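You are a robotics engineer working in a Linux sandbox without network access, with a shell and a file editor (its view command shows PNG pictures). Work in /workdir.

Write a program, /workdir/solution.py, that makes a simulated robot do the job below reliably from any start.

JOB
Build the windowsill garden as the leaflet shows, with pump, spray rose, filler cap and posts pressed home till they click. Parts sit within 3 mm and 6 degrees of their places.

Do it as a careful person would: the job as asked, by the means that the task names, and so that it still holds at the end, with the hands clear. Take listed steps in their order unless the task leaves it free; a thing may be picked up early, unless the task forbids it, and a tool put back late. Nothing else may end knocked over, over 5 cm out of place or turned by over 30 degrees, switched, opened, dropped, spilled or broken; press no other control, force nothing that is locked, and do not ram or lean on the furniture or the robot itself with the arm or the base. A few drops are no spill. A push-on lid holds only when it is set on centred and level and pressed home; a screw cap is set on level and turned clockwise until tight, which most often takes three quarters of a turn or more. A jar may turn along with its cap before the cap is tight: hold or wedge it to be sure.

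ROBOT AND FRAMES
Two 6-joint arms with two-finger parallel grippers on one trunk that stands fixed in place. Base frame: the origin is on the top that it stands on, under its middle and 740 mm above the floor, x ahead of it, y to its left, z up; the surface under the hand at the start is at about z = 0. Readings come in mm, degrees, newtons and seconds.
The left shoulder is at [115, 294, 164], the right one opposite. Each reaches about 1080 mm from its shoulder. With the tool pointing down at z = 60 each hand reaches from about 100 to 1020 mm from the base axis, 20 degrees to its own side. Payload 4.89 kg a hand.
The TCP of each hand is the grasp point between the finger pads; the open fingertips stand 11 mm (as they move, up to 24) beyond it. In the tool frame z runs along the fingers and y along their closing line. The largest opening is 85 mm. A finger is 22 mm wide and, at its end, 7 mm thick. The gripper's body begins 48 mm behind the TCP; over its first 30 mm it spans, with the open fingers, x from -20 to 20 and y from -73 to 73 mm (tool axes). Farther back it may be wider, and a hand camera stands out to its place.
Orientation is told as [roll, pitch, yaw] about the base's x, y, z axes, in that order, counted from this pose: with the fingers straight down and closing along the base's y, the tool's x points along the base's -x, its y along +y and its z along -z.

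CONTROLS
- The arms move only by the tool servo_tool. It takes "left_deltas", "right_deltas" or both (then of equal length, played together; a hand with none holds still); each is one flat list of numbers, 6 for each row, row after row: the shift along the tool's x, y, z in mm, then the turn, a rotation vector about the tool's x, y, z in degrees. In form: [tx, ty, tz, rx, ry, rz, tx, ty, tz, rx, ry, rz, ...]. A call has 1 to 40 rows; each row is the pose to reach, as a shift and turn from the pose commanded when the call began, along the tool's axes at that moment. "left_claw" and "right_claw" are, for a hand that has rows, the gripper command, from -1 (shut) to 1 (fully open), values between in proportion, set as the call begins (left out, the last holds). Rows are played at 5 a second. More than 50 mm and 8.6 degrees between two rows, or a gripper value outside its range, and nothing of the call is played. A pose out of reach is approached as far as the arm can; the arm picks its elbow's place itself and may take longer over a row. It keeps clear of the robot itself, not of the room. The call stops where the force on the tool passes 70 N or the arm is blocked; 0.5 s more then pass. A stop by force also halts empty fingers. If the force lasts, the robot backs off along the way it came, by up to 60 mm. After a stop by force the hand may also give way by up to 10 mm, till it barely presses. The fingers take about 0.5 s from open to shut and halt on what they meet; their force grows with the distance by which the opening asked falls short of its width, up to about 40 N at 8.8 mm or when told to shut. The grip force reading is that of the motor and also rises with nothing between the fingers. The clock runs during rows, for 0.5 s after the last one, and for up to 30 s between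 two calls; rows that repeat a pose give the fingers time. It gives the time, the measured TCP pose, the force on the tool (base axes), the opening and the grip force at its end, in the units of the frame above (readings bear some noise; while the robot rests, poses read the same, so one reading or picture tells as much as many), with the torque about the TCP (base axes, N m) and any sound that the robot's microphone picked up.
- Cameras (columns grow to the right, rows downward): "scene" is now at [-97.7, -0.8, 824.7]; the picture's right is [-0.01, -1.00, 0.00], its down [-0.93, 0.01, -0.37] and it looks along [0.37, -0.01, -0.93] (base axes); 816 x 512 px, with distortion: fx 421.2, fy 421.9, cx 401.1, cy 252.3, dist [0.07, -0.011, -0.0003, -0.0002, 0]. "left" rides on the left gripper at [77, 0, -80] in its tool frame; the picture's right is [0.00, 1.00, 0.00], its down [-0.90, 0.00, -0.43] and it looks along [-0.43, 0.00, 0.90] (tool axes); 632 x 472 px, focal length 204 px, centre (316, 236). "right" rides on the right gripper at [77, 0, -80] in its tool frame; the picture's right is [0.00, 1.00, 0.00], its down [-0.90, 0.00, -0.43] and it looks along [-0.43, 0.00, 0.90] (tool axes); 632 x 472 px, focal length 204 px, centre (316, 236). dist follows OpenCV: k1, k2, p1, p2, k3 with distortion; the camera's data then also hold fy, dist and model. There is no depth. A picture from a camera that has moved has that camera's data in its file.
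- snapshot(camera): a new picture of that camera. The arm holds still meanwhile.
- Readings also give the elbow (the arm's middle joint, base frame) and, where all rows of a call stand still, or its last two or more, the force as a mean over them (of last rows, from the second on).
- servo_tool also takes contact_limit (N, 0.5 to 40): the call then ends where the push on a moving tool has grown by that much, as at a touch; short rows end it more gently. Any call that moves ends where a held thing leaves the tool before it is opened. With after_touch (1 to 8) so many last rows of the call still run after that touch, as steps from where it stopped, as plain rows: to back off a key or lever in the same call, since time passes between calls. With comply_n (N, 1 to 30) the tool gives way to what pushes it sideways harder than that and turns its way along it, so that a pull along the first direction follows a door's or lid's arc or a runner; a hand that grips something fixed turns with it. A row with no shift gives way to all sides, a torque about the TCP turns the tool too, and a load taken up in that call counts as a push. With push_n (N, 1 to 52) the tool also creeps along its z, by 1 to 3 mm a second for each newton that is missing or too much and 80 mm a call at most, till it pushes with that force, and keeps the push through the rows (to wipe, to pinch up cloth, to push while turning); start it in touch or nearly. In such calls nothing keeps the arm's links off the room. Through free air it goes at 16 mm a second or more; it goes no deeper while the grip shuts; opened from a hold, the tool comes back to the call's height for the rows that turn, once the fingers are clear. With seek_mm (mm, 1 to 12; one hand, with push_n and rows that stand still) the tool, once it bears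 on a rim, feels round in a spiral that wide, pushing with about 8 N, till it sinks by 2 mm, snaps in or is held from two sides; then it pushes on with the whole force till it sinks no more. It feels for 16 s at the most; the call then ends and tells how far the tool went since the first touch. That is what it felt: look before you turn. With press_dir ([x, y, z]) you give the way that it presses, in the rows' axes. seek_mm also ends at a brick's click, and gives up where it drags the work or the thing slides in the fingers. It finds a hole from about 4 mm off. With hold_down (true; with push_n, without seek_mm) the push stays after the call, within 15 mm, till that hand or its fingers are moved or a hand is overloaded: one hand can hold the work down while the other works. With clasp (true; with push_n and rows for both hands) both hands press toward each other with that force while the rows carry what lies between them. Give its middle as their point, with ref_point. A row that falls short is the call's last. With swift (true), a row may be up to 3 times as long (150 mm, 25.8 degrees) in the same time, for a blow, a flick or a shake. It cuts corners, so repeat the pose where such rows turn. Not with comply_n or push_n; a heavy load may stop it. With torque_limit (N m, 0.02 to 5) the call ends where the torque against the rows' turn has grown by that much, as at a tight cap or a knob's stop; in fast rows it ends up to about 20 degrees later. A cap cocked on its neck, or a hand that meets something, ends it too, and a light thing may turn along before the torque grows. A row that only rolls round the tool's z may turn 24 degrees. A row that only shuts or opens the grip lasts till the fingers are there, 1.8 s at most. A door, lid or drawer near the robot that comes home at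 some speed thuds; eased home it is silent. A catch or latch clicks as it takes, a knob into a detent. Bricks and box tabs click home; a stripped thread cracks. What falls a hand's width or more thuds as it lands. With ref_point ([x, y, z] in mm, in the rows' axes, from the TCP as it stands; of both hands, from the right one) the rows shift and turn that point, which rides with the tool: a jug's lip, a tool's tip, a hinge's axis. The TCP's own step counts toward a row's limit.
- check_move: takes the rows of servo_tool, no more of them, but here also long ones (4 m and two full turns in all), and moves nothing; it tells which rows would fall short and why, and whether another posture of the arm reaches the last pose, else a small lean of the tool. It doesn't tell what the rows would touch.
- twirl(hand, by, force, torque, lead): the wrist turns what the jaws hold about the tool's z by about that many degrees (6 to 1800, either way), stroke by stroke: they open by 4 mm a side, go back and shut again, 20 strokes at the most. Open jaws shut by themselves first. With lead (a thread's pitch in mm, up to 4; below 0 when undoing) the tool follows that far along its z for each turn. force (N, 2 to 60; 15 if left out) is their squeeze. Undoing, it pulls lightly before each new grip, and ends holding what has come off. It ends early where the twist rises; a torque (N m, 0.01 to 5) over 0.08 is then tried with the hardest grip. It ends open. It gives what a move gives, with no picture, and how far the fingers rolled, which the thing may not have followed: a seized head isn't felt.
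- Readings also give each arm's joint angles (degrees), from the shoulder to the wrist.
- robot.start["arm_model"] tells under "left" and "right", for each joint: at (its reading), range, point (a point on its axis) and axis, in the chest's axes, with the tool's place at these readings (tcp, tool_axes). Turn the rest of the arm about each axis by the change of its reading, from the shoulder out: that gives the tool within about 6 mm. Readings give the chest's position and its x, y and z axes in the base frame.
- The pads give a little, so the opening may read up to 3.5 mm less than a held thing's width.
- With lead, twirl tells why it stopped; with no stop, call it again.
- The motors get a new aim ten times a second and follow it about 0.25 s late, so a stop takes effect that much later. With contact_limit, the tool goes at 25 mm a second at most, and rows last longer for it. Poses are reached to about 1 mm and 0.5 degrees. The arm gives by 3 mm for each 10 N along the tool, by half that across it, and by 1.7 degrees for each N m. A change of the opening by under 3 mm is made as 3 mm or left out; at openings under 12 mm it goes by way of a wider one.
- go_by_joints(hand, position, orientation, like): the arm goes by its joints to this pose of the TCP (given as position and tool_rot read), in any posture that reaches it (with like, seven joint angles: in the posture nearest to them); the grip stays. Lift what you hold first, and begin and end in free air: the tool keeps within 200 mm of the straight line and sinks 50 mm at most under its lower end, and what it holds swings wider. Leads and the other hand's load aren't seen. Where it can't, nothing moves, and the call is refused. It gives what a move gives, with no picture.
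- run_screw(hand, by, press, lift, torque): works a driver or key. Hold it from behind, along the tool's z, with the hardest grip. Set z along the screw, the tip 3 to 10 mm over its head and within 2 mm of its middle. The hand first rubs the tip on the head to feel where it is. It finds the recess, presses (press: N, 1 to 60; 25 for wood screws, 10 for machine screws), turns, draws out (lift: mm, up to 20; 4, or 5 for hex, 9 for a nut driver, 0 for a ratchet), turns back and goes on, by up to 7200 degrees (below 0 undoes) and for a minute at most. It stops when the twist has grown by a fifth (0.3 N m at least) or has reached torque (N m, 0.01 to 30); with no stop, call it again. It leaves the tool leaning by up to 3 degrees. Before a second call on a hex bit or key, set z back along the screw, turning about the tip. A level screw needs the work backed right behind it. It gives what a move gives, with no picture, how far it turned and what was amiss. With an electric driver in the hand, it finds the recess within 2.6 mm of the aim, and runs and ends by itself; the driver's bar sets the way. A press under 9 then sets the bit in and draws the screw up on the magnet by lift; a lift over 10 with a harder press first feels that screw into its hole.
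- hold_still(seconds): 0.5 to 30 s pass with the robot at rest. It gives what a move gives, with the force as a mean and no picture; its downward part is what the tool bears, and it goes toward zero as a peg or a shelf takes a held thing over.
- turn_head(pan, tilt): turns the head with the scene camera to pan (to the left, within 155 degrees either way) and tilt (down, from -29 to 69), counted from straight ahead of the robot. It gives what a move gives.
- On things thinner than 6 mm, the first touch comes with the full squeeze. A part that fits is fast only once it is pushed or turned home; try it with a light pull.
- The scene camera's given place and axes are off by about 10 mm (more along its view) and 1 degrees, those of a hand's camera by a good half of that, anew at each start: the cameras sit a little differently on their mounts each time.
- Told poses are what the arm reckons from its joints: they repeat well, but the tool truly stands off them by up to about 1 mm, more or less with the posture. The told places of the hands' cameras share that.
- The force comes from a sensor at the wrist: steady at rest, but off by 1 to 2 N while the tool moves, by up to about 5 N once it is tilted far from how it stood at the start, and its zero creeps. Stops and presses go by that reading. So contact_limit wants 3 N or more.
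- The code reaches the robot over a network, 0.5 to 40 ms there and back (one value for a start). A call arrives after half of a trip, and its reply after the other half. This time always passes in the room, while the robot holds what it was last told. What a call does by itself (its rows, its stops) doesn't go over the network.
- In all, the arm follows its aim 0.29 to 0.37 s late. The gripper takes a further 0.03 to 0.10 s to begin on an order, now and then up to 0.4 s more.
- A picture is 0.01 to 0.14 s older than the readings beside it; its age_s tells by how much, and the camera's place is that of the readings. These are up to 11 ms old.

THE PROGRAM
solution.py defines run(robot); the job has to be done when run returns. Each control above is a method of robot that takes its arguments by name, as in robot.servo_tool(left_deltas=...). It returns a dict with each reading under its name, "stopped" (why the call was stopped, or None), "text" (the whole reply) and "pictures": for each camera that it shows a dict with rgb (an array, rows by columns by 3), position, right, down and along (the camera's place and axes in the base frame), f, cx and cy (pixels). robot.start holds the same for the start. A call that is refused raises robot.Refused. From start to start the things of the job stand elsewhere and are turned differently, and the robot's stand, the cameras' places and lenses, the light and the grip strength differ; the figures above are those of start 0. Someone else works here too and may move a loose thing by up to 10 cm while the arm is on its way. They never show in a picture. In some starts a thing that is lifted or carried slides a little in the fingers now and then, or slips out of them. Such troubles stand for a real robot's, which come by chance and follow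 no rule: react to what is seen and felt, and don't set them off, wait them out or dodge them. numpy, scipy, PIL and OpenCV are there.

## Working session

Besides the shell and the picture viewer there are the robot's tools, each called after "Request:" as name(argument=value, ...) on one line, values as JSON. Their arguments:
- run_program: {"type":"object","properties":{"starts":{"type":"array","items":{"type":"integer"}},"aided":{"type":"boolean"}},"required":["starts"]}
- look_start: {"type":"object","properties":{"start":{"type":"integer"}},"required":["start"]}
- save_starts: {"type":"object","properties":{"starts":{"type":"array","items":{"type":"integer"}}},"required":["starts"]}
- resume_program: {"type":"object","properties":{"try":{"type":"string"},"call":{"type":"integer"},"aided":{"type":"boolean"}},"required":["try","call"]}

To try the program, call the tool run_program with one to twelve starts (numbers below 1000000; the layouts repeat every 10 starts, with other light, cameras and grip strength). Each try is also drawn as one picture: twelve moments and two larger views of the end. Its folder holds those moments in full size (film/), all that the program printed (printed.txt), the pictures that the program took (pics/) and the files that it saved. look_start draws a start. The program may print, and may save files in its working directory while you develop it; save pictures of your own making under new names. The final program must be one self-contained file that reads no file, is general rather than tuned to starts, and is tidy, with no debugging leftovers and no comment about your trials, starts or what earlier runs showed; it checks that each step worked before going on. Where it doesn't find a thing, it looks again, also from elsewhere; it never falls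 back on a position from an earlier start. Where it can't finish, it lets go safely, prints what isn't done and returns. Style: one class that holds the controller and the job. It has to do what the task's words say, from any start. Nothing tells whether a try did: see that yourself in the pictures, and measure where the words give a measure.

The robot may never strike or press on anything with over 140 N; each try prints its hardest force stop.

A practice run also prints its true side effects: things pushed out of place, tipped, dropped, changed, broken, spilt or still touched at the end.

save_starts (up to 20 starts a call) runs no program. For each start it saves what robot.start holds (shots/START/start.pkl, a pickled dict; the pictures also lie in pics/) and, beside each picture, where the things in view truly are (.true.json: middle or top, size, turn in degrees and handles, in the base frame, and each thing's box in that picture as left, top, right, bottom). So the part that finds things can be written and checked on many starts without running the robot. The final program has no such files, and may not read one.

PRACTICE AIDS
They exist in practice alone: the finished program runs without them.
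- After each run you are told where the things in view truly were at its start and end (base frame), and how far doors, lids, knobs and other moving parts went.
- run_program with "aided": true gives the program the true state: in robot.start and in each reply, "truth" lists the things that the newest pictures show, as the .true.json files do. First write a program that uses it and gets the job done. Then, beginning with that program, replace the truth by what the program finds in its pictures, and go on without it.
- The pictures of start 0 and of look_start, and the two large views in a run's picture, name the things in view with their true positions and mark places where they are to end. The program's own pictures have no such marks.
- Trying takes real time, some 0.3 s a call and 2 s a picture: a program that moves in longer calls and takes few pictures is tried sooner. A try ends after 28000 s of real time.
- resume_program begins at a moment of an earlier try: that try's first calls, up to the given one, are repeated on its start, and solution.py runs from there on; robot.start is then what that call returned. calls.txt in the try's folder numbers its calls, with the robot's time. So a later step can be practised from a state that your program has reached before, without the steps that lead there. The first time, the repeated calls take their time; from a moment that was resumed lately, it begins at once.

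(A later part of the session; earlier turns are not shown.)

```bash
cd /workdir/src; cat 70_handle.py
```

```text
    # ------------------------------------------------------------------ taking and placing

    def look(self, hand):
        """A picture for the work at hand; older ones are dropped, as things may have moved since."""
        self.views = self.views[-2:]
        return self.snap(hand)

    def confirm(self, thing, views, least=PRESENT - 0.06):
        """Fits a loose thing to fresh pictures, and counts it as lost if the last one should show it and doesn't."""
        pose, score = self.settle(views, thing.pose, thing.form, thing)
        if len(views) > 1:
            score = self.settle(views[-1:], pose, thing.form, thing, reaches=(1.5,))[1]
        shown = self.in_sight(views[-1], carry(pose, thing.form.skin), self.screens(views[-1], thing))
        if score < least and shown.sum() > 8:
            self.lose(thing)
            return False
        thing.pose = pose
        return True

    def check_around(self, view, target):
        """Makes sure of the small parts near a place, and looks for those that have gone missing."""
        for thing in list(self.things):
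            if (thing.kind in SMALL_PARTS and thing.seat is None and thing is not self.carried
                    and 1 < norm(thing.pose[:2, 3] - target[:2]) < 150 and self.witnesses([view], thing.pose, thing.form, thing)):
                self.confirm(thing, [view])
        if self.ghosts:
            places = self.free_places(5, 6)
            self.find_small(places[norm(places[:, :2] - target[:2]) < 220], SMALL_PARTS, False)

    def take(self, thing, plan):
        """Grips and lifts a thing; False if it is not where the plan has it."""
        hand, opening, to_tool = plan.hand, plan.width + PLAY, inverse(thing.pose) @ plan.tool
        if not (self.make_way(hand, plan.beside) and self.travel(hand, shift(z=plan.hover) @ plan.tool)):
            return False
        self.set_opening(hand, opening)
        self.views = []
        above = self.look(hand)
        self.check_around(above, thing.pose[:3, 3])
        if not self.confirm(thing, [above]):
            return False
        if thing.kind in ('pump', 'post'):
            self.orient(thing, 2)
        tool = thing.pose @ to_tool
        if (norm(untwist(inverse(plan.tool) @ tool)[3:]) > 40
                or np.isinf(self.effort(hand, tool[None], opening, self.obstacles(thing), plan.beside)[0])):
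            return False
        self.glide(hand, shift(z=HOVER - 10) @ tool)
        if not self.glide(hand, tool, 5, contact_limit=4) and self.confirm(thing, [above, self.look(hand)]):
            plan.start, tool = thing.pose, thing.pose @ to_tool
            self.glide(hand, tool, 2)
            self.set_opening(hand, plan.width - SQUEEZE.get(thing.kind, 10))
            if self.holds(plan):
                self.note_grip(thing, plan, self.look(hand))
                self.carried = thing
            else:
                self.set_opening(hand, opening)
                self.lose(thing)
        self.glide(hand, shift(z=12) @ self.aim[hand], 4)
        self.glide(hand, shift(z=HOVER) @ tool, 15)
        return self.carried is not None

    def holds(self, plan):
        return self.state[plan.hand + '_gripper_force'] > 3 and abs(self.opening(plan.hand) - plan.width) < 3.5

    def note_grip(self, thing, plan, view):
        """Measures how a part sits in the fingers that have just closed on it, and keeps how it looks there."""
        spread = 0.6, 0.3, 0, 0, 0, 0.4
        thing.pose = self.fit([view], view.tool @ plan.held, thing.form, spread, (3, 1.5), [thing], self.pads(view))[0]
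        plan.held, plan.seen = inverse(view.tool) @ thing.pose, self.trace(view, thing)

    @staticmethod
    def pads(view):
        """The level frame between the fingertips whose y is their closing line."""
        x, y, z = carry(view.tool, [[0, 0, fingertip(view.opening) - 6]])[0]
        return flat_poses(x, y, np.degrees(np.arctan2(-view.tool[0, 1], view.tool[1, 1])), z)

    def check_grip(self, thing, plan, view):
        """Makes sure that a part is still held, and measures how far it has sunk or swung between the fingers."""
        if not self.holds(plan):
            raise InterruptedError('the hand is empty')
        thing.pose, pads, screens = view.tool @ plan.held, self.pads(view), self.screens(view, thing)

        def support(pose):
            return self.support([self.match_edges(view, pose, plan.seen, 1.5, screens)])

        # Only on a long, level part does the camera tell a swing from a slide.
        swing = 2.0 * (thing.kind in LONG_PARTS)
        guesses = [pads @ shift(z=-sunk) @ turn('y', angle) @ inverse(pads) @ thing.pose
                   for sunk in range(0, 15, 2) for angle in np.arange(-5 * swing, 5 * swing + 1)]
        slid, better = max((self.fit([view], pose, plan.seen, (0.3, 0.2, 2, 0, swing, 0.3), (3, 2, 1.5), [thing], pads)
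                            for pose in sorted(guesses, key=support)[-3:]), key=lambda one: one[1])
        moved = np.abs(carry(thing.pose, thing.form.skin) - carry(slid, thing.form.skin))[:, 2].max()
        if moved > 2 and better > support(thing.pose) + 0.1 + 0.008 * min(moved, 15):
            thing.pose, plan.held = slid, inverse(view.tool) @ slid

    def register(self, view, trusted=True):
        """Sets the garden where this arm reckons it by a picture; False if the picture doesn't show it there."""
        base = self.base()
        grounded = shift(z=-self.tank.pose[2, 3]) @ base.pose
        pose, support = self.fit([view], grounded, base.form, (2, 2, 1, 0, 0, 1), (4, 2.5, 1.5), [base])
        if trusted and support > 0.45:
            self.move_garden(pose)
        return support > 0.45

    def preview(self, thing, plan):
        """Measures the seat of a long part with the empty hand, from the same place above it as the part will be."""
        hand, place, tool = plan.hand, inverse(self.tank.pose) @ plan.end, plan.end @ inverse(plan.held)
        if not (self.make_way(hand, plan.beside) and self.travel(hand, shift(z=plan.hover) @ tool)):
            return False
        self.set_opening(hand, plan.width + PLAY)
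        view = self.look(hand)
        if not self.register(view):
            self.seek_garden()
            return False
        plan.end = self.tank.pose @ place
        if thing.kind == 'bar':
            plan.end = self.fit([view], plan.end, POST_TOPS, (1, 1, 0, 0, 0, 0.2), (2.5, 1.5), self.all_of('post'))[0]
        return True

    def line_up(self, thing, plan, high):
        """Takes a fresh picture of a held part and the garden; None if the garden is not where it was.

        Only from high up does the camera see enough of the garden to place it.
        """
        view, place = self.look(plan.hand), inverse(self.tank.pose) @ plan.end
        self.check_grip(thing, plan, view)
        if thing.kind not in LONG_PARTS and not self.register(view, high):
            return None
        plan.end = self.tank.pose @ place
        return view

    def find_seat(self, view, host, seat):
        """Where a picture shows a seat, going by the edges of its host around it."""
        form, local = SimpleNamespace(**vars(host.form)), inverse(host.seat) @ seat
        form.edges = form.edges[norm(form.edges[:, :2] - local[:2, 3]) < 30]
        return self.fit([view], host.pose, form, (0.7, 0.7, 0, 0, 0, 0), (3, 1.5), [host])[0] @ local

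    def carry_to(self, thing, plan):
        """Brings a held thing over the place it is to go."""
        load = np.c_[carry(plan.held, thing.form.skin), np.full(len(thing.form.skin), 2.0)]
        hovers = np.array([shift(z=height) @ plan.end @ inverse(plan.held) for height in range(25, 200, 5)])
        joints = self.postures(plan.hand, hovers)
        hovers, joints = hovers[np.isfinite(joints).all(1)], joints[np.isfinite(joints).all(1)]
        if not len(hovers):
            return False
        gaps = self.clearance(plan.hand, joints, self.obstacles(), plan.width, load, PART_HEIGHT, plan.beside)
        return self.travel(plan.hand, hovers[np.minimum(gaps, TRAVEL_MARGIN + 2).argmax()], load)

    def lower(self, hand, tool, rim):
        """Lowers the hand toward a pose, slowly at the height of a rim and at the end; tells how high it bears."""
        start = (self.aim[hand] - tool)[2, 3]
        heights = np.r_[start:rim + 4:-4.0, rim + 3:rim - 3:-1.0, rim - 3:3:-3.0, min(3, rim - 3):-BEYOND:-1.0]
        self.glide(hand, shift(z=start) @ tool, 3)
        self.play(hand, [shift(z=height) @ tool for height in heights[heights <= start]], contact_limit=4)
        if self.state['stopped'] and self.load(hand)[2] < 2.5:
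            self.glide(hand, shift(z=-2.2) @ self.aim[hand], 1.5)
        return (self.tool(hand) - tool)[2, 3]

    def press(self, hand, force, lowest):
        """Pushes down in short steps till something snaps in, or that force or height is reached."""
        for _ in range(20):
            if self.snapped() or self.load(hand)[2] > force or self.tool(hand)[2, 3] < lowest:
                break
            if self.glide(hand, shift(z=-2) @ self.aim[hand], 1.1):
                break

    def snapped(self):
        return 'snap' in self.heard or 'click' in self.heard

    def let_go(self, thing, plan):
        hand = plan.hand
        self.glide(hand, shift(z=max((self.tool(hand) - self.aim[hand])[2, 3] - 0.5, 0)) @ self.aim[hand], 3)
        thing.pose, self.carried = self.tool(hand) @ plan.held, None
        self.set_opening(hand, plan.width + RELEASE)
        self.glide(hand, shift(z=20) @ self.aim[hand], 7)
        self.glide(hand, shift(z=HOVER - 35) @ self.aim[hand])

    def set_down(self, thing, plan, anyway=False):
        """Sets a held thing down for a new grip, unless something is seen or felt to be in the way.

        What may then roll or topple counts as lost, so that it is looked at anew.
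        """
        view = self.look(plan.hand)
        self.check_around(view, plan.end[:3, 3])
        self.check_grip(thing, plan, view)
        tool = plan.end @ inverse(plan.held)
        if anyway or distance_to_blocks(carry(plan.end, thing.form.skin), self.solids(thing)).min() > 15:
            landed = self.lower(plan.hand, tool, 8) < 12
            if landed or anyway:
                self.let_go(thing, plan)
                thing.pose = shift(*(thing.pose - plan.end)[:2, 3]) @ plan.end
                if not landed or thing.form.round and abs(thing.pose[2, 2]) < 0.9:
                    self.lose(thing)
        return self.carried is None

    def put_back(self, thing, plan):
        """Sets a held thing down where it was taken from, else at a free place, else right below the hand."""
        self.glide(plan.hand, shift(z=ENTRY[thing.kind][0] + 75) @ self.aim[plan.hand], 8)
        goal = self.spots(thing, thing.form.stances[1] if thing.kind == 'post' else plan.start)
        goal.ends, goal.costs = np.r_[[plan.start], goal.ends], np.r_[0, goal.costs]
        costs = self.putting(plan, plan.hand, goal, self.obstacles(), plan.beside)
        for index in costs.argsort()[:3]:
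            plan.end = goal.ends[index]
            if np.isfinite(costs[index]) and self.carry_to(thing, plan):
                break
        else:
            here = self.tool(plan.hand) @ plan.held
            plan.end = shift(z=-carry(here, thing.form.skin)[:, 2].min()) @ here
        self.set_down(thing, plan, True)

    def push_on(self, hand, thing, force):
        """Pushes on a part's top with the fingers shut; tells how high above that top they bear."""
        top = carry(thing.pose, [thing.form.blocks[:, 7].max() * UP])[0]
        tools = shift(*top) @ turn('z', heading(self.aim[hand]) + np.arange(0, 360, 15)) @ DOWNWARD @ shift(z=-fingertip(0))
        costs = self.effort(hand, tools, 0, self.obstacles(thing), self.joints(self.other(hand)))
        tool = tools[(costs + norm(tools[:, :3, 0] - self.aim[hand][:3, 0])).argmin()]
        self.set_opening(hand, 0)
        if np.isinf(costs.min()) or not self.travel(hand, shift(z=70) @ tool):
            return np.inf
        before, view = thing.pose, self.look(hand)
        if not (self.confirm(thing, [view]) if thing.seat is None else self.register(view)):
            return np.inf
        tool = thing.pose @ inverse(before) @ tool
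        height = self.lower(hand, tool, 5)
        if height < 9:
            self.press(hand, force, tool[2, 3] - BEYOND)
        self.glide(hand, shift(z=max(height, 0) + 10) @ tool, 5)
        self.glide(hand, shift(z=70) @ tool)
        return height

    def lid_on_top(self, dome, plan):
        """Feels which way up a dome stands that has fallen, as its clear lid can't be seen."""
        height = self.push_on(plan.hand, dome, 0) if self.make_way(plan.hand, plan.beside) else np.inf
        dome.fallen = np.isinf(height) and plan.setbacks < 3
        if height < 1.5 - BEYOND:
            dome.pose = dome.pose @ dome.form.stances[2]
        return 1.5 - BEYOND < height < BEYOND

    def verify(self, thing, plan, height):
        """Whether pictures show a part down in its seat, and in the middle of it; it was let go that much higher."""
        views = [self.look(plan.hand)]
        self.register(views[0])
        for _ in range(3):
            fits = [self.fit(views, shift(z=z) @ thing.pose, thing.form, (0.7, 0.7, 0.5, 0, 0, 0), (2.5, 1.5), [thing])
                    for z in np.arange(0, max(height, 1), 4)]
            thing.pose, support = max(fits, key=lambda one: one[1] + 0.1 * (one is fits[0]))
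            if support > PRESENT:
                aside = norm((thing.pose - self.tank.pose @ thing.seat)[:2, 3]) * (thing.kind in LOOSE_FITS)
                return thing.pose is fits[0][0] and aside < 2.0 + 0.3 * plan.setbacks
            thing.pose, views = fits[0][0], [self.look_at(self.on_top(thing.pose[:3, 3]), 220) or views[0]]
        self.lose(thing)
        return False

    def catches(self, hand, tool):
        """Lowers a long part to a pose just past a rim; tells whether an end of it bears there."""
        torque = np.array(self.state[hand + '_ft_torque'])
        self.glide(hand, shift(z=(self.aim[hand] - tool)[2, 3]) @ tool, 3)
        self.glide(hand, tool, 1.5)
        self.call('hold_still', seconds=0.5)
        return self.load(hand)[2] > 4 or norm((self.state[hand + '_ft_torque'] - torque)[:2]) > 0.3

    def insert(self, thing, plan, host, seat):
        """Lines a held part up with its seat and lowers it in; where it lands on a rim, it is tried a little aside."""
        hand, long, (entry, slack) = plan.hand, thing.kind in LONG_PARTS, ENTRY[thing.kind]
        self.heard = ''
        for index, (x, y) in enumerate(PROBES[:1] * 2 + PROBES):
            view = self.line_up(thing, plan, index == 0)
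            if view is None:
                return False
            if index < 2 and not long and host.kind != 'deck':
                plan.end = self.find_seat(view, host, seat)
                if thing.kind in LOOSE_FITS:
                    plan.end[:2, 3] = (plan.end + self.tank.pose @ seat)[:2, 3] / 2
            tool = plan.end @ inverse(plan.held)
            tool = shift(*(x * tool[:3, 0] + y * tool[:3, 1])[:2]) @ tool
            if index < 2:
                self.glide(hand, shift(z=entry + (25, 7)[index]) @ tool, 5, contact_limit=5)
                continue
            height = entry if long and self.catches(hand, shift(z=entry - 4) @ tool) else self.lower(hand, tool, entry)
            if 1 - BEYOND < height < slack:
                break
            self.glide(hand, shift(z=max(entry, height) + 6) @ tool, 4)
        else:
            return False
        if thing.kind in CLICKING:
            self.press(hand, 28, tool[2, 3] - 2.5)
        self.let_go(thing, plan)
        thing.seat, thing.pose = seat, plan.end
        if thing.kind in CLICKING and not self.snapped():
            self.push_on(hand, thing, 52)
        if not (self.snapped() if thing.kind in CLICKING else self.verify(thing, plan, height)):
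            thing.seat = None
        return thing.seat is not None

    def recover(self, hand):
        """After a part has left the fingers: counts it as lost below the hand, and lifts the hand clear."""
        thing, self.carried = self.carried, None
        thing.pose = shift(*self.tool(hand)[:2, 3]) @ turn('z', heading(thing.pose))
        self.lose(thing)
        self.glide(hand, shift(z=max(170 - self.tool(hand)[2, 3], 30)) @ self.aim[hand])
        self.set_opening(hand, FULL_OPENING)
        self.views = []

    def options(self, kind, seat, setbacks):
        """Plans, each with its thing, that take a part toward its seat or else move something out of the way."""
        loose = [thing for thing in self.things if thing.kind in GRIPS and thing.seat is None]
        blocking = [thing for thing in loose
                    if distance_to_blocks(carry(thing.pose, thing.form.skin), self.blocks_of(kind, seat)).min() < 8]
        wanted = blocking or [thing for thing in loose if thing.kind == kind]
        plans = [(self.choose(thing, seat if thing.kind == kind else None, setbacks), thing) for thing in wanted]
        if wanted and not any(plan for plan, _ in plans):
            places = np.array([thing.pose[:2, 3] for thing in wanted] + [seat[:2, 3]])
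            plans = [(self.choose(thing, None, setbacks), thing) for thing in loose
                     if thing.kind in SMALL_PARTS and norm(places - thing.pose[:2, 3]).min() < 110]
        return [(plan, thing) for plan, thing in plans if plan]

    def attempt(self, thing, plan, host):
        """Carries a plan out, and leaves the hand empty; tells whether all went as planned."""
        seat = inverse(self.tank.pose) @ plan.end
        # From higher up the camera sees both ends of the bar.
        plan.hover = HOVER + 45 * (plan.seated and thing.kind == 'bar')
        if plan.seated and thing.kind == 'dome' and thing.fallen and not self.lid_on_top(thing, plan):
            return False
        if plan.seated and thing.kind in LONG_PARTS and not self.preview(thing, plan) or not self.take(thing, plan):
            return False
        arrived = self.carry_to(thing, plan)
        if arrived and (self.insert(thing, plan, host, seat) if plan.seated else self.set_down(thing, plan)):
            return True
        if self.carried:
            self.put_back(thing, plan)
            if arrived and plan.seated:
                self.seek_garden()
                if thing.fallen:
                    self.lose(thing)
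        return False

    def install(self, kind, host_kind, place):
        """One step of the leaflet; tells whether it was done."""
        setbacks = 0
        for _ in range(18):
            if self.missing(kind):
                self.seek(kind)
            seat = self.tank.pose @ shift(*place)
            host = min((thing for thing in self.all_of(host_kind) if thing.seat is not None),
                       key=lambda thing: norm(thing.pose[:3, 3] - seat[:3, 3]))
            plan, thing = min(self.options(kind, seat, setbacks), key=lambda option: option[0].cost, default=(None, None))
            try:
                setbacks += 3 if plan is None else not self.attempt(thing, plan, host)
            except InterruptedError:
                self.recover(plan.hand)
            if thing and thing.seat is not None:
                return True
            if setbacks > 8:
                break
        return False

    def build(self):
        """Does the job, draws the hands back and prints what is left undone."""
        steps = list(STEPS)
        try:
            if self.survey():
                while steps and self.install(*steps[0]):
                    del steps[0]
            for hand in HANDS:
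                self.park(hand)
        except self.robot.Refused as refusal:
            print('The robot refused a move:', refusal)
        print('Not done: ' + ', '.join(step[0] for step in steps) if steps else 'The garden is built.')
```

```bash
cd /workdir/src; cat 40_vision.py
```

```text
    # ------------------------------------------------------------------ pictures and model fitting

    def make_view(self, hand, picture):
        axes = np.stack([picture[name] for name in ('right', 'down', 'along')], 1)
        told = shift(*picture['position'])
        told[:3, :3] = Rotation.from_matrix(axes).as_matrix()
        return SimpleNamespace(hand=hand, told=told, tool=self.tool(hand), opening=self.opening(hand),
                               joints={name: self.joints(name) for name in HANDS},
                               focal=np.array([picture['f'], picture.get('fy', picture['f'])]),
                               centre=np.array([picture['cx'], picture['cy']]) - 0.5,
                               lens=np.array(picture.get('dist', np.zeros(5)), float),
                               rgb=np.array(picture['rgb']), maps={})

    def snap(self, hand):
        self.rest(hand)
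        self.views.append(self.make_view(hand, self.robot.snapshot(camera=hand)['pictures'][hand]))
        return self.views[-1]

    def camera(self, view):
        return view.told @ self.mount[view.hand]

    def project(self, view, points, camera=None):
        """Pixel places of points; far outside the picture for those behind the camera."""
        camera = self.camera(view) if camera is None else camera
        local = (points - camera[:3, 3]) @ camera[:3, :3]
        flat = np.where(local[..., 2:] > 5, local[..., :2] / np.maximum(local[..., 2:], 5), 9.0)
        if view.lens.any():
            squared = np.minimum((flat ** 2).sum(-1, keepdims=True), 4.0)
            flat = flat * (1 + view.lens[0] * squared + view.lens[1] * squared ** 2)
        return flat * view.focal + view.centre

    @staticmethod
    def sample(image, pixels):
        """An image's values at pixel places of any array shape."""
        flat = np.reshape(pixels, (-1, 2)).astype(np.float32)
        padded = np.resize(flat, (len(flat) // 1024 + 1, 1024, 2))
        values = cv2.remap(image, padded, None, cv2.INTER_LINEAR, borderMode=cv2.BORDER_REPLICATE)
        return values.reshape((-1,) + image.shape[2:])[:len(flat)].reshape(pixels.shape[:-1] + image.shape[2:])

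    @staticmethod
    def contrast(view):
        """The picture as brightness and two stressed colour differences, smoothed."""
        if 'contrast' not in view.maps:
            mix = np.array([[0.33, 0.34, 0.33], [0.7, -0.7, 0.0], [0.3, 0.3, -0.6]], np.float32)
            view.maps['contrast'] = cv2.GaussianBlur(view.rgb.astype(np.float32) @ mix.T, (0, 0), 0.6)
        return view.maps['contrast']

    def unhidden(self, view):
        """The mask of the pixels that are clear of the hand's own fingers."""
        height, width = view.rgb.shape[:2]
        if 'fingers' not in view.maps:
            mask = np.zeros((height, width), np.uint8)
            mask[3:-3, 3:-3] = 1
            tip, inner = fingertip(view.opening), view.opening / 2
            pieces = [[(x, y, z) for x in (-12.5, 12.5) for y in (inner - 1.5, inner + 14) for z in (tip + 1.5, tip - 40)],
                      [(x, y, z) for x in (-20, 20) for y, z in ((inner - 2, tip - 38), (inner + 32, tip - 42),
                                                                 (75, -75), (10, -70))],
                      [(x, y, z) for x in (-38, 38) for y in (0, 40) for z in (-72, -90)] + [(0, 0, -46), (0, 30, -46)]]
            for piece in pieces:
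                for side in (-1, 1):
                    corners = self.project(view, carry(view.tool, np.multiply(piece, [1, side, 1])))
                    cv2.fillConvexPoly(mask, cv2.convexHull(corners.round().astype(np.int32)), 0)
            view.maps['fingers'] = mask
        return view.maps['fingers']

    def uncovered(self, view, pixels):
        return self.sample(self.unhidden(view), pixels) > 0

    @staticmethod
    def outline(form, eye):
        """The edges of a shape that can be seen from a point, both in the shape's own frame."""
        edges = [form.edges]
        for low_radius, bottom, high_radius, top in form.cones:
            slope = (high_radius - low_radius) / (top - bottom)
            cosine = (low_radius + slope * (eye[2] - bottom)) / max(norm(eye[:2]), 1e-6)
            if abs(cosine) < 0.9:
                for angle in np.arctan2(eye[1], eye[0]) + np.arccos(cosine) * np.array([-1, 1]):
                    out = np.array([np.cos(angle), np.sin(angle), 0])
                    edges.append(line(low_radius * out + bottom * UP, high_radius * out + top * UP))
        edges = np.concatenate(edges)
        if form.hollow:
            return edges
        rays = eye - edges[:, :3]
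        steps = np.r_[np.arange(2.0, 30, 2.0), np.arange(30.0, 150, 3.0)][:, None]
        depth = distance_to_blocks(edges[:, None, :3] + steps * (rays / norm(rays)[:, None])[:, None], form.blocks)
        return edges[depth.min(axis=(1, 2)) > -0.4]

    def in_sight(self, view, points, blocks):
        """Whether points lie in the picture with none of the blocks before them."""
        seen = self.uncovered(view, self.project(view, points))
        if len(blocks) and seen.any():
            eye = self.camera(view)[:3, 3]
            rays = points[seen][:, None] + np.linspace(0.02, 0.9, 28)[:, None] * (eye - points[seen])[:, None]
            near = distance_to_blocks(rays[::6], blocks).min(axis=(0, 1)) < 40
            if near.any():
                seen[seen] = distance_to_blocks(rays, blocks[near]).min(axis=(1, 2)) > 0.0
        return seen

    def cross_edges(self, view, pose, form, offsets, blocks):
        """The visible edges of a shape, their pixel places and normals, and the picture's slopes across them."""
        edges = self.outline(form, carry(inverse(pose), [self.camera(view)[:3, 3]])[0])
        edges = edges[self.in_sight(view, carry(pose, edges[:, :3]), blocks)]
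        pixels = self.project(view, carry(pose, edges[:, :3]))
        along = self.project(view, carry(pose, edges[:, :3] + edges[:, 3:])) - pixels
        along /= np.maximum(norm(along), 1e-6)[:, None]
        across = along[:, ::-1] * [-1, 1]
        places = (pixels[:, None, None] + across[:, None, None] * offsets[:, None, None]
                  + along[:, None, None] * np.array([-1.2, 0, 1.2])[:, None])
        profile = self.sample(self.contrast(view), places).mean(2)
        level = profile[..., 0].mean(1, keepdims=True) + 40
        return edges, pixels, across, norm(profile[:, 2:] - profile[:, :-2]) / level

    def clarity(self, views, pose, form, *ignored):
        """The share of a shape's edges that stand out from their surroundings, however faint they are."""
        offsets = np.arange(-7, 7.1, 0.5)
        slopes = np.concatenate([self.cross_edges(view, pose, form, offsets, self.screens(view, *ignored))[-1]
                                 for view in views])
        if not len(slopes):
            return 0.0
        near = slopes[:, np.abs(offsets[1:-1]) <= 1].max(1)
        around = np.percentile(slopes[:, np.abs(offsets[1:-1]) >= 2], 60, axis=1)
        return np.clip((near - 1.3 * around) / (0.6 * near + 0.004), 0, 1).sum() / (len(slopes) + 3)

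    def match_edges(self, view, pose, form, reach, blocks=()):
        """Looks across each visible edge of a shape for the nearest strong edge in the picture."""
        offsets = np.arange(-reach - 1.5, reach + 1.6, 0.5)
        edges, pixels, across, strength = self.cross_edges(view, pose, form, offsets, blocks)
        before, here, after = strength[:, :-2], strength[:, 1:-1], strength[:, 2:]
        merit = np.where((here >= before) & (here > after), here / (here + 0.08), 0)
        merit = merit * np.exp(-0.5 * (offsets[2:-2] / (0.6 * reach + 0.3)) ** 2)
        rows, best = np.arange(len(edges)), merit.argmax(1)
        before, here, after = before[rows, best], here[rows, best], after[rows, best]
        found = offsets[2:-2][best] + 0.25 * (after - before) / np.maximum(2 * here - before - after, 1e-6)
        weight = np.where(merit[rows, best] > 0, here ** 2 / (here ** 2 + 0.025 ** 2), 0)
        found = np.where(weight > 0, found, 0)
        return SimpleNamespace(view=view, edges=edges, pixels=pixels + across * found[:, None], across=across,
                               weight=weight, offset=found)

    def trace(self, view, thing):
        """A shape made of those edges of a thing that a picture shows, each set just where it is seen."""
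        match = self.match_edges(view, thing.pose, thing.form, 2, self.screens(view, thing))
        camera = inverse(thing.pose) @ self.camera(view)
        depth = (match.edges[:, :3] - camera[:3, 3]) @ camera[:3, 2]
        match.edges[:, :3] += (match.across * (match.offset * depth)[:, None] / view.focal) @ camera[:3, :2].T
        return SimpleNamespace(edges=match.edges[match.weight > 0.4], cones=(), hollow=True)

    def misfit(self, match, pose, camera=None, softness=0.6):
        """Weighted pixel distances to the matched edges, with large ones softened."""
        away = ((self.project(match.view, carry(pose, match.edges[:, :3]), camera) - match.pixels) * match.across).sum(1)
        return np.sign(away) * np.sqrt(match.weight * np.log1p((away / softness) ** 2))

    def fit(self, views, pose, form, spread, reaches=(5, 3, 1.5), ignored=(), frame=None):
        """Fits a shape's pose to the pictures; also tells the share of its edges that the pictures bear out.

        spread is the doubt about each of the three shifts and turns, in the given frame or at the shape's origin.
        """
        frame = shift(*pose[:3, 3]) if frame is None else frame
        spread, local = np.array(spread, float), inverse(frame) @ pose
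        free = np.eye(6)[spread > 0] * spread

        def posed(values):
            return frame @ twist(values @ free) @ local

        def matched(values, reach):
            return [self.match_edges(view, posed(values), form, reach, blocks) for view, blocks in zip(views, screens)]

        values, screens = np.zeros(len(free)), [self.screens(view, *ignored) for view in views]
        for reach in reaches:
            matches = matched(values, reach)
            values = least_squares(lambda trial: np.concatenate(
                [trial] + [self.misfit(match, posed(trial), None, 0.3 * reach) for match in matches]),
                values, max_nfev=12).x
        return posed(values), self.support(matched(values, 1.5))

    def edge_map(self, view, slack):
        """For eight directions, how much more of an edge lies within slack pixels than is usual nearby."""
        if ('edges', slack) not in view.maps:
            image = cv2.GaussianBlur(self.contrast(view), (0, 0), 0.55)
            level = cv2.blur(image[..., 0], (9, 9)) + 40
            dx, dy = (cv2.Sobel(image, cv2.CV_32F, a, 1 - a, scale=1 / 8) for a in (1, 0))
            xx, xy, yy = (cv2.GaussianBlur((a * b).sum(-1), (0, 0), 0.7) for a, b in ((dx, dx), (dx, dy), (dy, dy)))
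            disc = cv2.getStructuringElement(cv2.MORPH_ELLIPSE, (2 * slack + 1,) * 2)
            layers = []
            for angle in np.arange(8) * np.pi / 8:
                cos, sin = float(np.cos(angle)), float(np.sin(angle))
                along = np.sqrt(np.maximum(cos * cos * xx + 2 * cos * sin * xy + sin * sin * yy, 0))
                across = np.sqrt(np.maximum(xx + yy - along ** 2, 0))
                strength = np.maximum(across - 1.5 * along, 0) / level
                layer = cv2.dilate(strength / (strength + 0.015), disc)
                layers.append(layer - 0.7 * cv2.GaussianBlur(layer, (0, 0), 5 + slack))
            view.maps['edges', slack] = (np.array(layers) * 125).astype(np.int8)
        return view.maps['edges', slack]

    def edge_evidence(self, view, poses, edges, slack):
        """For each pose, the summed edge strength along the given edges and the number of them in the picture."""
        total, count = [], []
        layers = self.edge_map(view, slack)
        for first in range(0, len(poses), 4000):
            some = poses[first:first + 4000]
            pixels = self.project(view, carry(some, edges[:, :3]))
            along = self.project(view, carry(some, edges[:, :3] + edges[:, 3:])) - pixels
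            layer = np.rint(np.arctan2(along[..., 1], along[..., 0]) * 8 / np.pi).astype(int) % 8
            seen = self.uncovered(view, pixels)
            column, row = np.moveaxis(np.rint(pixels * seen[..., None]).astype(int), -1, 0)
            total.append((layers[layer, row, column] * seen).sum(1, dtype=float) / 125)
            count.append(seen.sum(1))
        return np.concatenate(total), np.concatenate(count)

    def rate(self, views, poses, edges, slack):
        total, count = np.sum([self.edge_evidence(view, poses, edges, slack) for view in views], 0)
        return total / (count + 0.7 * len(edges))

    def search(self, views, form, centre, reach, step, yaw_step, slack, by_colour=False):
        """The likeliest upright poses of a shape within reach (x, y, yaw) of a pose, best first."""
        def around(pose, halves, steps):
            axes = [np.arange(-int(half / by), int(half / by) + 1) * by for half, by in zip(halves, steps)]
            return pose @ flat_poses(*[axis.ravel() for axis in np.meshgrid(*axes)])

        steps = np.array([step, step, yaw_step])
        poses = around(centre, reach, steps)
        if by_colour:
            spots = carry(poses, np.linspace(form.paint.min(0), form.paint.max(0), 7))
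            colour = sum(self.sample(self.tint(view, form.colour), self.project(view, spots))
                         * self.uncovered(view, self.project(view, spots)).astype(np.float32) for view in views)
            poses = poses[np.argsort(-np.sqrt(colour).sum(1))[:8000]]
        rating, found = self.rate(views, poses, form.marks, slack), []
        for _ in range(6):
            best = poses[rating.argmax()]
            rating[(norm(poses[:, :2, 3] - best[:2, 3]) < 2.5 * step)
                   & (poses[:, :2, 0] @ best[:2, 0] > np.cos(np.radians(2.5 * yaw_step)))] = -1
            fine = around(best, steps, steps / 3)
            fine_rating = self.rate(views, fine, form.marks, slack - 2)
            found.append((fine_rating.max(), fine[fine_rating.argmax()]))
        return [pose for _, pose in sorted(found, key=lambda one: -one[0])]

    def calibrate(self, views, things, reaches):
        """Fits both cameras' mounts and the places of upright things to the same pictures."""
        scale = np.array([6.0, 6.0, 10.0, 0.8, 0.8, 0.8])
        for reach in reaches:
            matches = [(index, self.match_edges(view, thing.pose, SHAPES[thing.kind], reach, self.screens(view, thing)))
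                       for index, thing in enumerate(things) for view in views]

            def unpack(values):
                return ({hand: twist(part * scale) for hand, part in zip(HANDS, values[:12].reshape(2, 6))},
                        [thing.pose @ flat_poses(*part) for thing, part in zip(things, values[12:].reshape(-1, 3))])

            def misfits(values):
                mounts, poses = unpack(values)
                return np.concatenate([values[:12], values[12:] / 20] + [
                    self.misfit(match, poses[index], match.view.told @ mounts[match.view.hand], 0.3 * reach)
                    for index, match in matches if len(match.edges)])

            start = np.concatenate([untwist(self.mount[hand]) / scale for hand in HANDS] + [np.zeros(3 * len(things))])
            self.mount, poses = unpack(least_squares(misfits, start, max_nfev=8).x)
            for thing, pose in zip(things, poses):
                thing.pose = pose
        for view in views:
            view.maps.pop('fingers', None)
        return {hand: self.support([match for _, match in matches if match.view.hand == hand]) for hand in HANDS}

    @staticmethod
    def support(matches):
        """The share of the matched edges that lie where they were looked for."""
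        shares = np.concatenate([[]] + [match.weight * np.exp(-0.5 * match.offset ** 2) for match in matches])
        return shares.sum() / (len(shares) + 3)
```

```bash
cd /workdir/src; cat 45_detect.py
```

```text
    # ------------------------------------------------------------------ finding things

    def balance(self, views, table):
        """Takes the table's colour as each camera sees it."""
        grid = carry(table.pose, [(x, y, 0) for x in range(-600, 601, 40) for y in range(-440, 441, 40)])
        for hand in HANDS:
            seen = np.concatenate([self.sample(view.rgb, self.project(view, grid[self.in_sight(view, grid, ())]))
                                   for view in views if view.hand == hand])
            tone = np.log(seen[seen.max(1) < max(245, np.percentile(seen.max(1), 20))] + 12.0)
            self.table_tone[hand] = np.float32(np.median(tone - tone.mean(1, keepdims=True), 0))

    def tint(self, view, colour):
        """How much each pixel has of a colour; the step from the table to a thing of that colour is about 1."""
        if colour not in view.maps:
            tones = np.log(cv2.GaussianBlur(view.rgb, (0, 0), 0.6) + np.float32(12)) - self.table_tone[view.hand]
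            red, green, blue = np.moveaxis(tones, -1, 0)
            hues = red - green, blue - (red + green) / 2
            share = np.prod([np.clip(np.minimum(hue - low, high - hue) / 0.16 + 0.5, 0, 1)
                             for hue, (low, high) in zip(hues, COLOURS[colour])], 0)
            view.maps[colour] = np.uint8(50 * np.maximum(share * (5.6 - green) / 0.7 if colour == 'black' else share, 0))
        return view.maps[colour] / np.float32(50)

    def silhouette(self, view, pose, form):
        """Pixel places round the coloured part of a shape, and the outward directions there."""
        hulls = [cv2.convexHull(np.float32(self.project(view, carry(pose, piece))))[:, 0] for piece in form.pieces]
        found = []
        for hull in hulls:
            ring = np.r_[hull, hull[:1]]
            lengths = np.r_[0, np.cumsum(norm(np.diff(ring, axis=0)))]
            points = np.transpose([np.interp(np.arange(32) / 32 * lengths[-1], lengths, axis) for axis in ring.T])
            along = np.roll(points, -1, 0) - np.roll(points, 1, 0)
            outward = along[:, ::-1] * [1, -1] / np.maximum(norm(along), 1e-6)[:, None]
            found += [np.r_[point, way] for point, way in zip(points, outward)
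                      if all(cv2.pointPolygonTest(other, tuple(point + 1.5 * way), False) < 0 for other in hulls)]
        return np.hsplit(np.reshape(found, (-1, 4)), 2)

    def fill(self, view, pose, form, offsets=((0, 0, 0),)):
        """The share of a shape's outline at which its colour ends, for each of some small shifts."""
        points, outward = self.silhouette(view, pose, form)
        middle = carry(pose, [form.middle])
        points = points + (self.project(view, middle + offsets) - self.project(view, middle))[:, None]
        inner, outer, farther = (self.sample(self.tint(view, form.colour), points + reach * outward)
                                 for reach in (-1.7, 1.7, 4.5))
        seen = self.uncovered(view, points + 4.5 * outward)
        return (np.clip((inner - np.maximum(outer, farther)) / 0.45, 0, 1) * seen).sum(1) / (seen.sum(1) + 3)

    def remoteness(self, view, points):
        """The distance from the camera to points, counted as longer where the view of them is flat."""
        rays = self.camera(view)[:3, 3] - points
        return norm(rays) / np.clip(1.4 * rays[..., 2] / norm(rays), 0.1, 1)

    def shows(self, view, point, within=CLOSE):
        return self.remoteness(view, point) < within and self.in_sight(view, point[None], self.screens(view))[0]

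    def witnesses(self, views, pose, form, *ignored):
        """The nearest few views that show most of a shape."""
        points = carry(pose, (form.paint[::len(form.paint) // 12 + 1] + form.middle) / 2 + UP)
        ranges = [self.remoteness(view, points.mean(0)) for view in views]
        found = [(distance, view) for distance, view in sorted(zip(ranges, views), key=lambda pair: pair[0])
                 if self.in_sight(view, points, self.screens(view, *ignored)).mean() > 0.6]
        return [view for distance, view in found[:4] if distance < 2 * found[0][0]]

    def settle(self, views, pose, form, *ignored, reaches=(4, 3, 2, 1.5), leaning=False):
        """Fits a resting shape to the pictures; gives its pose and how well they bear it out."""
        spread = (5, 5, 5, 10, 10, 10) if leaning else (6, 6, 0, 0, 0, 0 if form.round and abs(pose[2, 2]) > 0.999 else 8)
        pose, support = self.fit(views, pose, form, spread, reaches, ignored, shift(*carry(pose, [form.middle])[0]))
        if len(form.ends):
            lengthwise = np.eye(3)[np.ptp(form.paint, axis=0).argmax()]
            poses = pose @ [shift(*way * lengthwise) for way in range(-110, 111)]
            pose = poses[self.rate(views, poses, form.ends, 1).argmax()]
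            pose, support = self.fit(views, pose, form, spread, reaches[-3:], ignored, shift(*carry(pose, [form.middle])[0]))
        if colour_of(form, pose) is None:
            return pose, self.clarity(views, pose, form, *ignored)
        return pose, (support + np.mean([self.fill(view, pose, form) for view in views])) / 2

    def likeness(self, view, form, stance, places):
        """For each of some places, how much one picture looks like a shape there."""
        middle, sizes, eye = carry(stance, [form.middle])[0], np.ptp(form.paint, axis=0), self.camera(view)[:3, 3]
        if colour_of(form, stance):
            pixels = self.project(view, places + middle)[:, None]
            compass = circle(1.0, 0)[::2, :2] * (view.focal[0] / norm(places + middle - eye))[:, None, None]
            inner, outer = (self.sample(self.tint(view, form.colour), pixels + size * compass).mean(1)
                            for size in (0.3 * sizes.min(), 0.9 * min(sizes.max(), 2 * sizes.min())))
            return np.clip(inner - outer, -0.3, 1.5)
        x, y, z = places.T
        if abs(stance[2, 2]) < 0.9:
            return np.max([self.edge_evidence(view, flat_poses(x, y, yaw, z) @ stance, form.edges[::4], 2)[0]
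                           for yaw in range(0, 180, 15)], 0) / len(form.edges[::4])
        edges = self.outline(form, np.array([400.0, 0, 500]))[::2]
        poses = flat_poses(x, y, np.degrees(np.arctan2(eye[1] - y, eye[0] - x)), z)
        return self.edge_evidence(view, poses, edges, 1 + (eye[2] < 350))[0] / len(edges)

    def hints(self, views, form, stance, places):
        """For each of some places, how much the pictures that show it speak for a shape there."""
        middles = places + carry(stance, [form.middle])[0]
        values, weights = np.zeros((2, len(views), len(places)))
        for view, value, weight in zip(views, values, weights):
            near = self.in_sight(view, middles, ()) & (norm(middles - self.camera(view)[:3, 3]) < 800)
            if near.any():
                value[near] = self.likeness(view, form, stance, places[near])
                weight[near] = np.minimum(350 / self.remoteness(view, places[near]), 1) ** 2
        striking = np.argsort(-(values * weights).max(0, initial=0))[:4000]
        for (view, weight), some in product(zip(views, weights), np.array_split(np.sort(striking), 20)):
            weight[some] *= self.in_sight(view, middles[some], self.screens(view))
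        return (values * weights).sum(0) / (weights.sum(0) + 0.05)

    def lay(self, views, form, guesses, offsets):
        """The few guessed poses in which a shape best meets the pictures, each moved by the best of some offsets."""
        shifts, found = np.array([shift(*offset) for offset in offsets]), []
        for pose in guesses:
            poses, rating = shifts @ pose, 0
            for view in views:
                eye = carry(inverse(pose), [self.camera(view)[:3, 3]])[0]
                edges = self.outline(form, eye)[::2]
                rating = rating + self.edge_evidence(view, poses, edges, 1 + (norm(eye) < 350))[0] / len(edges)
                if colour_of(form, pose):
                    rating += self.fill(view, pose, form, shifts[:, :3, 3]) / 2
            found.append((rating.max(), poses[rating.argmax()]))
        return [pose for _, pose in sorted(found, key=lambda one: -one[0])[:4]]

    def identify(self, views, kind, stances, place):
        """Score, kind and pose of what best explains the pictures of a place: that part, or one that looks like it."""
        rivals = [(kind, stance) for stance in stances]
        rivals += [(RIVALS[kind], stance) for stance in SHAPES[RIVALS[kind]].stances[:2]] if kind in RIVALS else []
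        views, found = self.witnesses(views, shift(*place) @ stances[0], SHAPES[kind]), [(0.0, kind, None)]
        for name, stance in rivals if views else ():
            form = SHAPES[name]
            yaws = [0] if form.round and abs(stance[2, 2]) > 0.99 else range(0, 360, 12)
            for guess in self.lay(views, form, flat_poses(*place[:2], yaws, place[2]) @ stance,
                                  product(range(-16, 17, 2), repeat=2)):
                pose, score = self.settle(views, guess, form)
                found.append((score, name, pose))
        return max(found, key=lambda one: one[0])

    def sightings(self, views, kind, places, stances):
        """Score, kind and pose of what is seen at the places that most look like a kind of part."""
        form, found = SHAPES[kind], []
        for group in [stances] if colour_of(form, stances[0]) else [[stance] for stance in stances]:
            rating = np.max([self.hints(views, form, stance, places) for stance in group], 0)
            least = max(0.4 * rating.max(initial=0), 0.1 if colour_of(form, group[0]) else 0.04)
            for _ in range(8):
                if rating.max(initial=0) > least:
                    place = places[rating.argmax()]
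                    rating[norm(places - place) < 30] = 0
                    found.append(self.identify(views, kind, group, place))
        return [(score, name, pose) for score, name, pose in found if score > 0.35 and self.has_room(SHAPES[name], pose)]

    def has_room(self, form, pose):
        """Whether a shape can be at a pose, for all that is known to be around it."""
        gaps = distance_to_blocks(carry(pose, np.r_[[form.middle], form.skin]), self.solids()).min(1)
        return gaps[0] > 4 and gaps.clip(-8, 0).mean() > -0.8

    def leaning(self, views, kind, point):
        """Score, kind and pose of sightings near a point, for a part that may lean on something or stick in a hole."""
        form, found = SHAPES[kind], []
        if len(form.rolls):
            return self.askew(views[-4:], kind)
        centred = shift(*-form.middle)
        middles = np.array(list(product(range(-100, 101, 5), range(-100, 101, 5), range(10, 140, 5)))) + point * [1, 1, 0]
        middles = np.concatenate([some[distance_to_blocks(some, self.solids()).min(1) > 3]
                                  for some in np.array_split(middles, 12)])
        rating = self.hints(views, form, centred, middles)
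        turns = [turn('z', yaw) @ turn('y', tilt) @ turn('z', spin) for tilt in range(0, 181, 20)
                 for yaw in np.linspace(0, 360, int(1 + 17 * np.sin(np.radians(tilt))), endpoint=False)
                 for spin in range(0, 1 if form.round else 180, 45)]
        for _ in range(2):
            middle = middles[rating.argmax()]
            rating[norm(middles - middle) < 30] = -1
            seeing = self.witnesses(views, shift(*middle) @ centred, form)
            for guess in self.lay(seeing, form, shift(*middle) @ turns @ centred,
                                  product(range(-9, 10, 3), repeat=3)) if seeing else ():
                pose, score = self.settle(seeing, guess, form, reaches=(5, 4, 3, 2, 1.5), leaning=True)
                found.append((score - 0.06, kind, pose))
        return found

    def straight_edges(self, views, longest):
        """For each straight edge that two pictures may both show in free space, a pose at its end with x along it."""
        fans, found = [], [np.empty((0, 2, 3))]
        for view in views:
            ends = cv2.createLineSegmentDetector().detect(np.uint8(16 * np.sqrt(np.float32(view.rgb[..., 0]))))[0].reshape(-1, 2, 2)
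            ends = ends[(norm(ends[:, 1] - ends[:, 0]) > 18) & self.uncovered(view, ends).all(1)]
            flat = cv2.undistortPoints(((ends - view.centre) / view.focal).reshape(-1, 1, 2), np.eye(3), view.lens)
            rays = np.c_[flat[:, 0], np.ones(len(flat))].reshape(-1, 2, 3) @ self.camera(view)[:3, :3].T
            fans.append((self.camera(view)[:3, 3], rays / norm(rays)[..., None]))
        for (eye, rays), (other_eye, others) in permutations(fans, 2):
            normals = np.cross(others[:, 0], others[:, 1])
            ranges = (normals @ (other_eye - eye))[:, None, None] / np.einsum('mk,nek->mne', normals, rays)
            ends = eye + ranges[..., None] * rays
            toward, lengths = ends.mean(2) - other_eye, norm(ends[:, :, 1] - ends[:, :, 0])
            between = (toward @ others.transpose(0, 2, 1)).min(2) / norm(toward) > others.prod(1).sum(1)[:, None]
            found.append(ends[between & (lengths > 60) & (lengths < longest + 15) & (ranges.min(2) > 60)
                              & (np.abs(ends[..., 2] - 125) < 125).all(2)])
        ends = np.concatenate(found)
        ends = ends[distance_to_blocks(ends.mean(1), self.screens(views[-1])).min(1) > 2]
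        starts, (x, y, z) = np.r_[ends[:, 0], ends[:, 1]], np.r_[ends[:, 1] - ends[:, 0], ends[:, 0] - ends[:, 1]].T
        return (flat_poses(starts[:, 0], starts[:, 1], np.degrees(np.arctan2(y, x)), starts[:, 2])
                @ turn('y', -np.degrees(np.arctan2(z, np.hypot(x, y)))))

    def askew(self, views, kind):
        """Score, kind and pose of sightings of a long part that may lie at any height and slope."""
        form = SHAPES[kind]
        poses = (self.straight_edges(views, np.ptp(form.paint, axis=0).max())[:, None] @ form.rolls).reshape(-1, 4, 4)
        poses = poses[carry(poses, form.skin[:12])[..., 2].min(1, initial=0) > -8]
        rating, found = self.rate(views, poses, form.marks, 2) if len(poses) else np.zeros(0), []
        best = poses[[index for index in np.argsort(-rating)[:300] if self.has_room(form, poses[index])]]
        while len(best) and len(found) < 8:
            seeing, pose = self.witnesses(views, best[0], form), best[0]
            best = best[norm(carry(best, form.skin[:4]) - carry(pose, form.skin[:4])).max(1) > 30]
            if len(seeing) > 1:
                pose, score = self.settle(seeing, pose, form, reaches=(5, 4, 3, 2, 1.5), leaning=True)
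                if form.round and tilt_of(pose) < 4:
                    pose = shift(*carry(pose, [form.middle])[0] - form.middle)
                found.append((score - 0.06, kind, pose))
        return found

    def in_seats(self, views, kind):
        """Score, kind and pose of what is seen in the open seats of a part, should it have fallen into one."""
        form, found = SHAPES[kind], []
        for seat in [self.tank.pose @ shift(*place) for name, _, place in STEPS if name == kind]:
            top = carry(seat, [form.blocks[:, 7].max() * UP])
            seeing = [view for view in views if self.shows(view, top[0])]
            if len(seeing) > 1:
                pose, support = self.fit(seeing, seat, form, (1.5, 1.5, 3, 0, 0, 0), (4, 2.5, 1.5))
                found.append((support + 0.08, kind, pose))
        return [one for one in found if one[0] > SURE]
```

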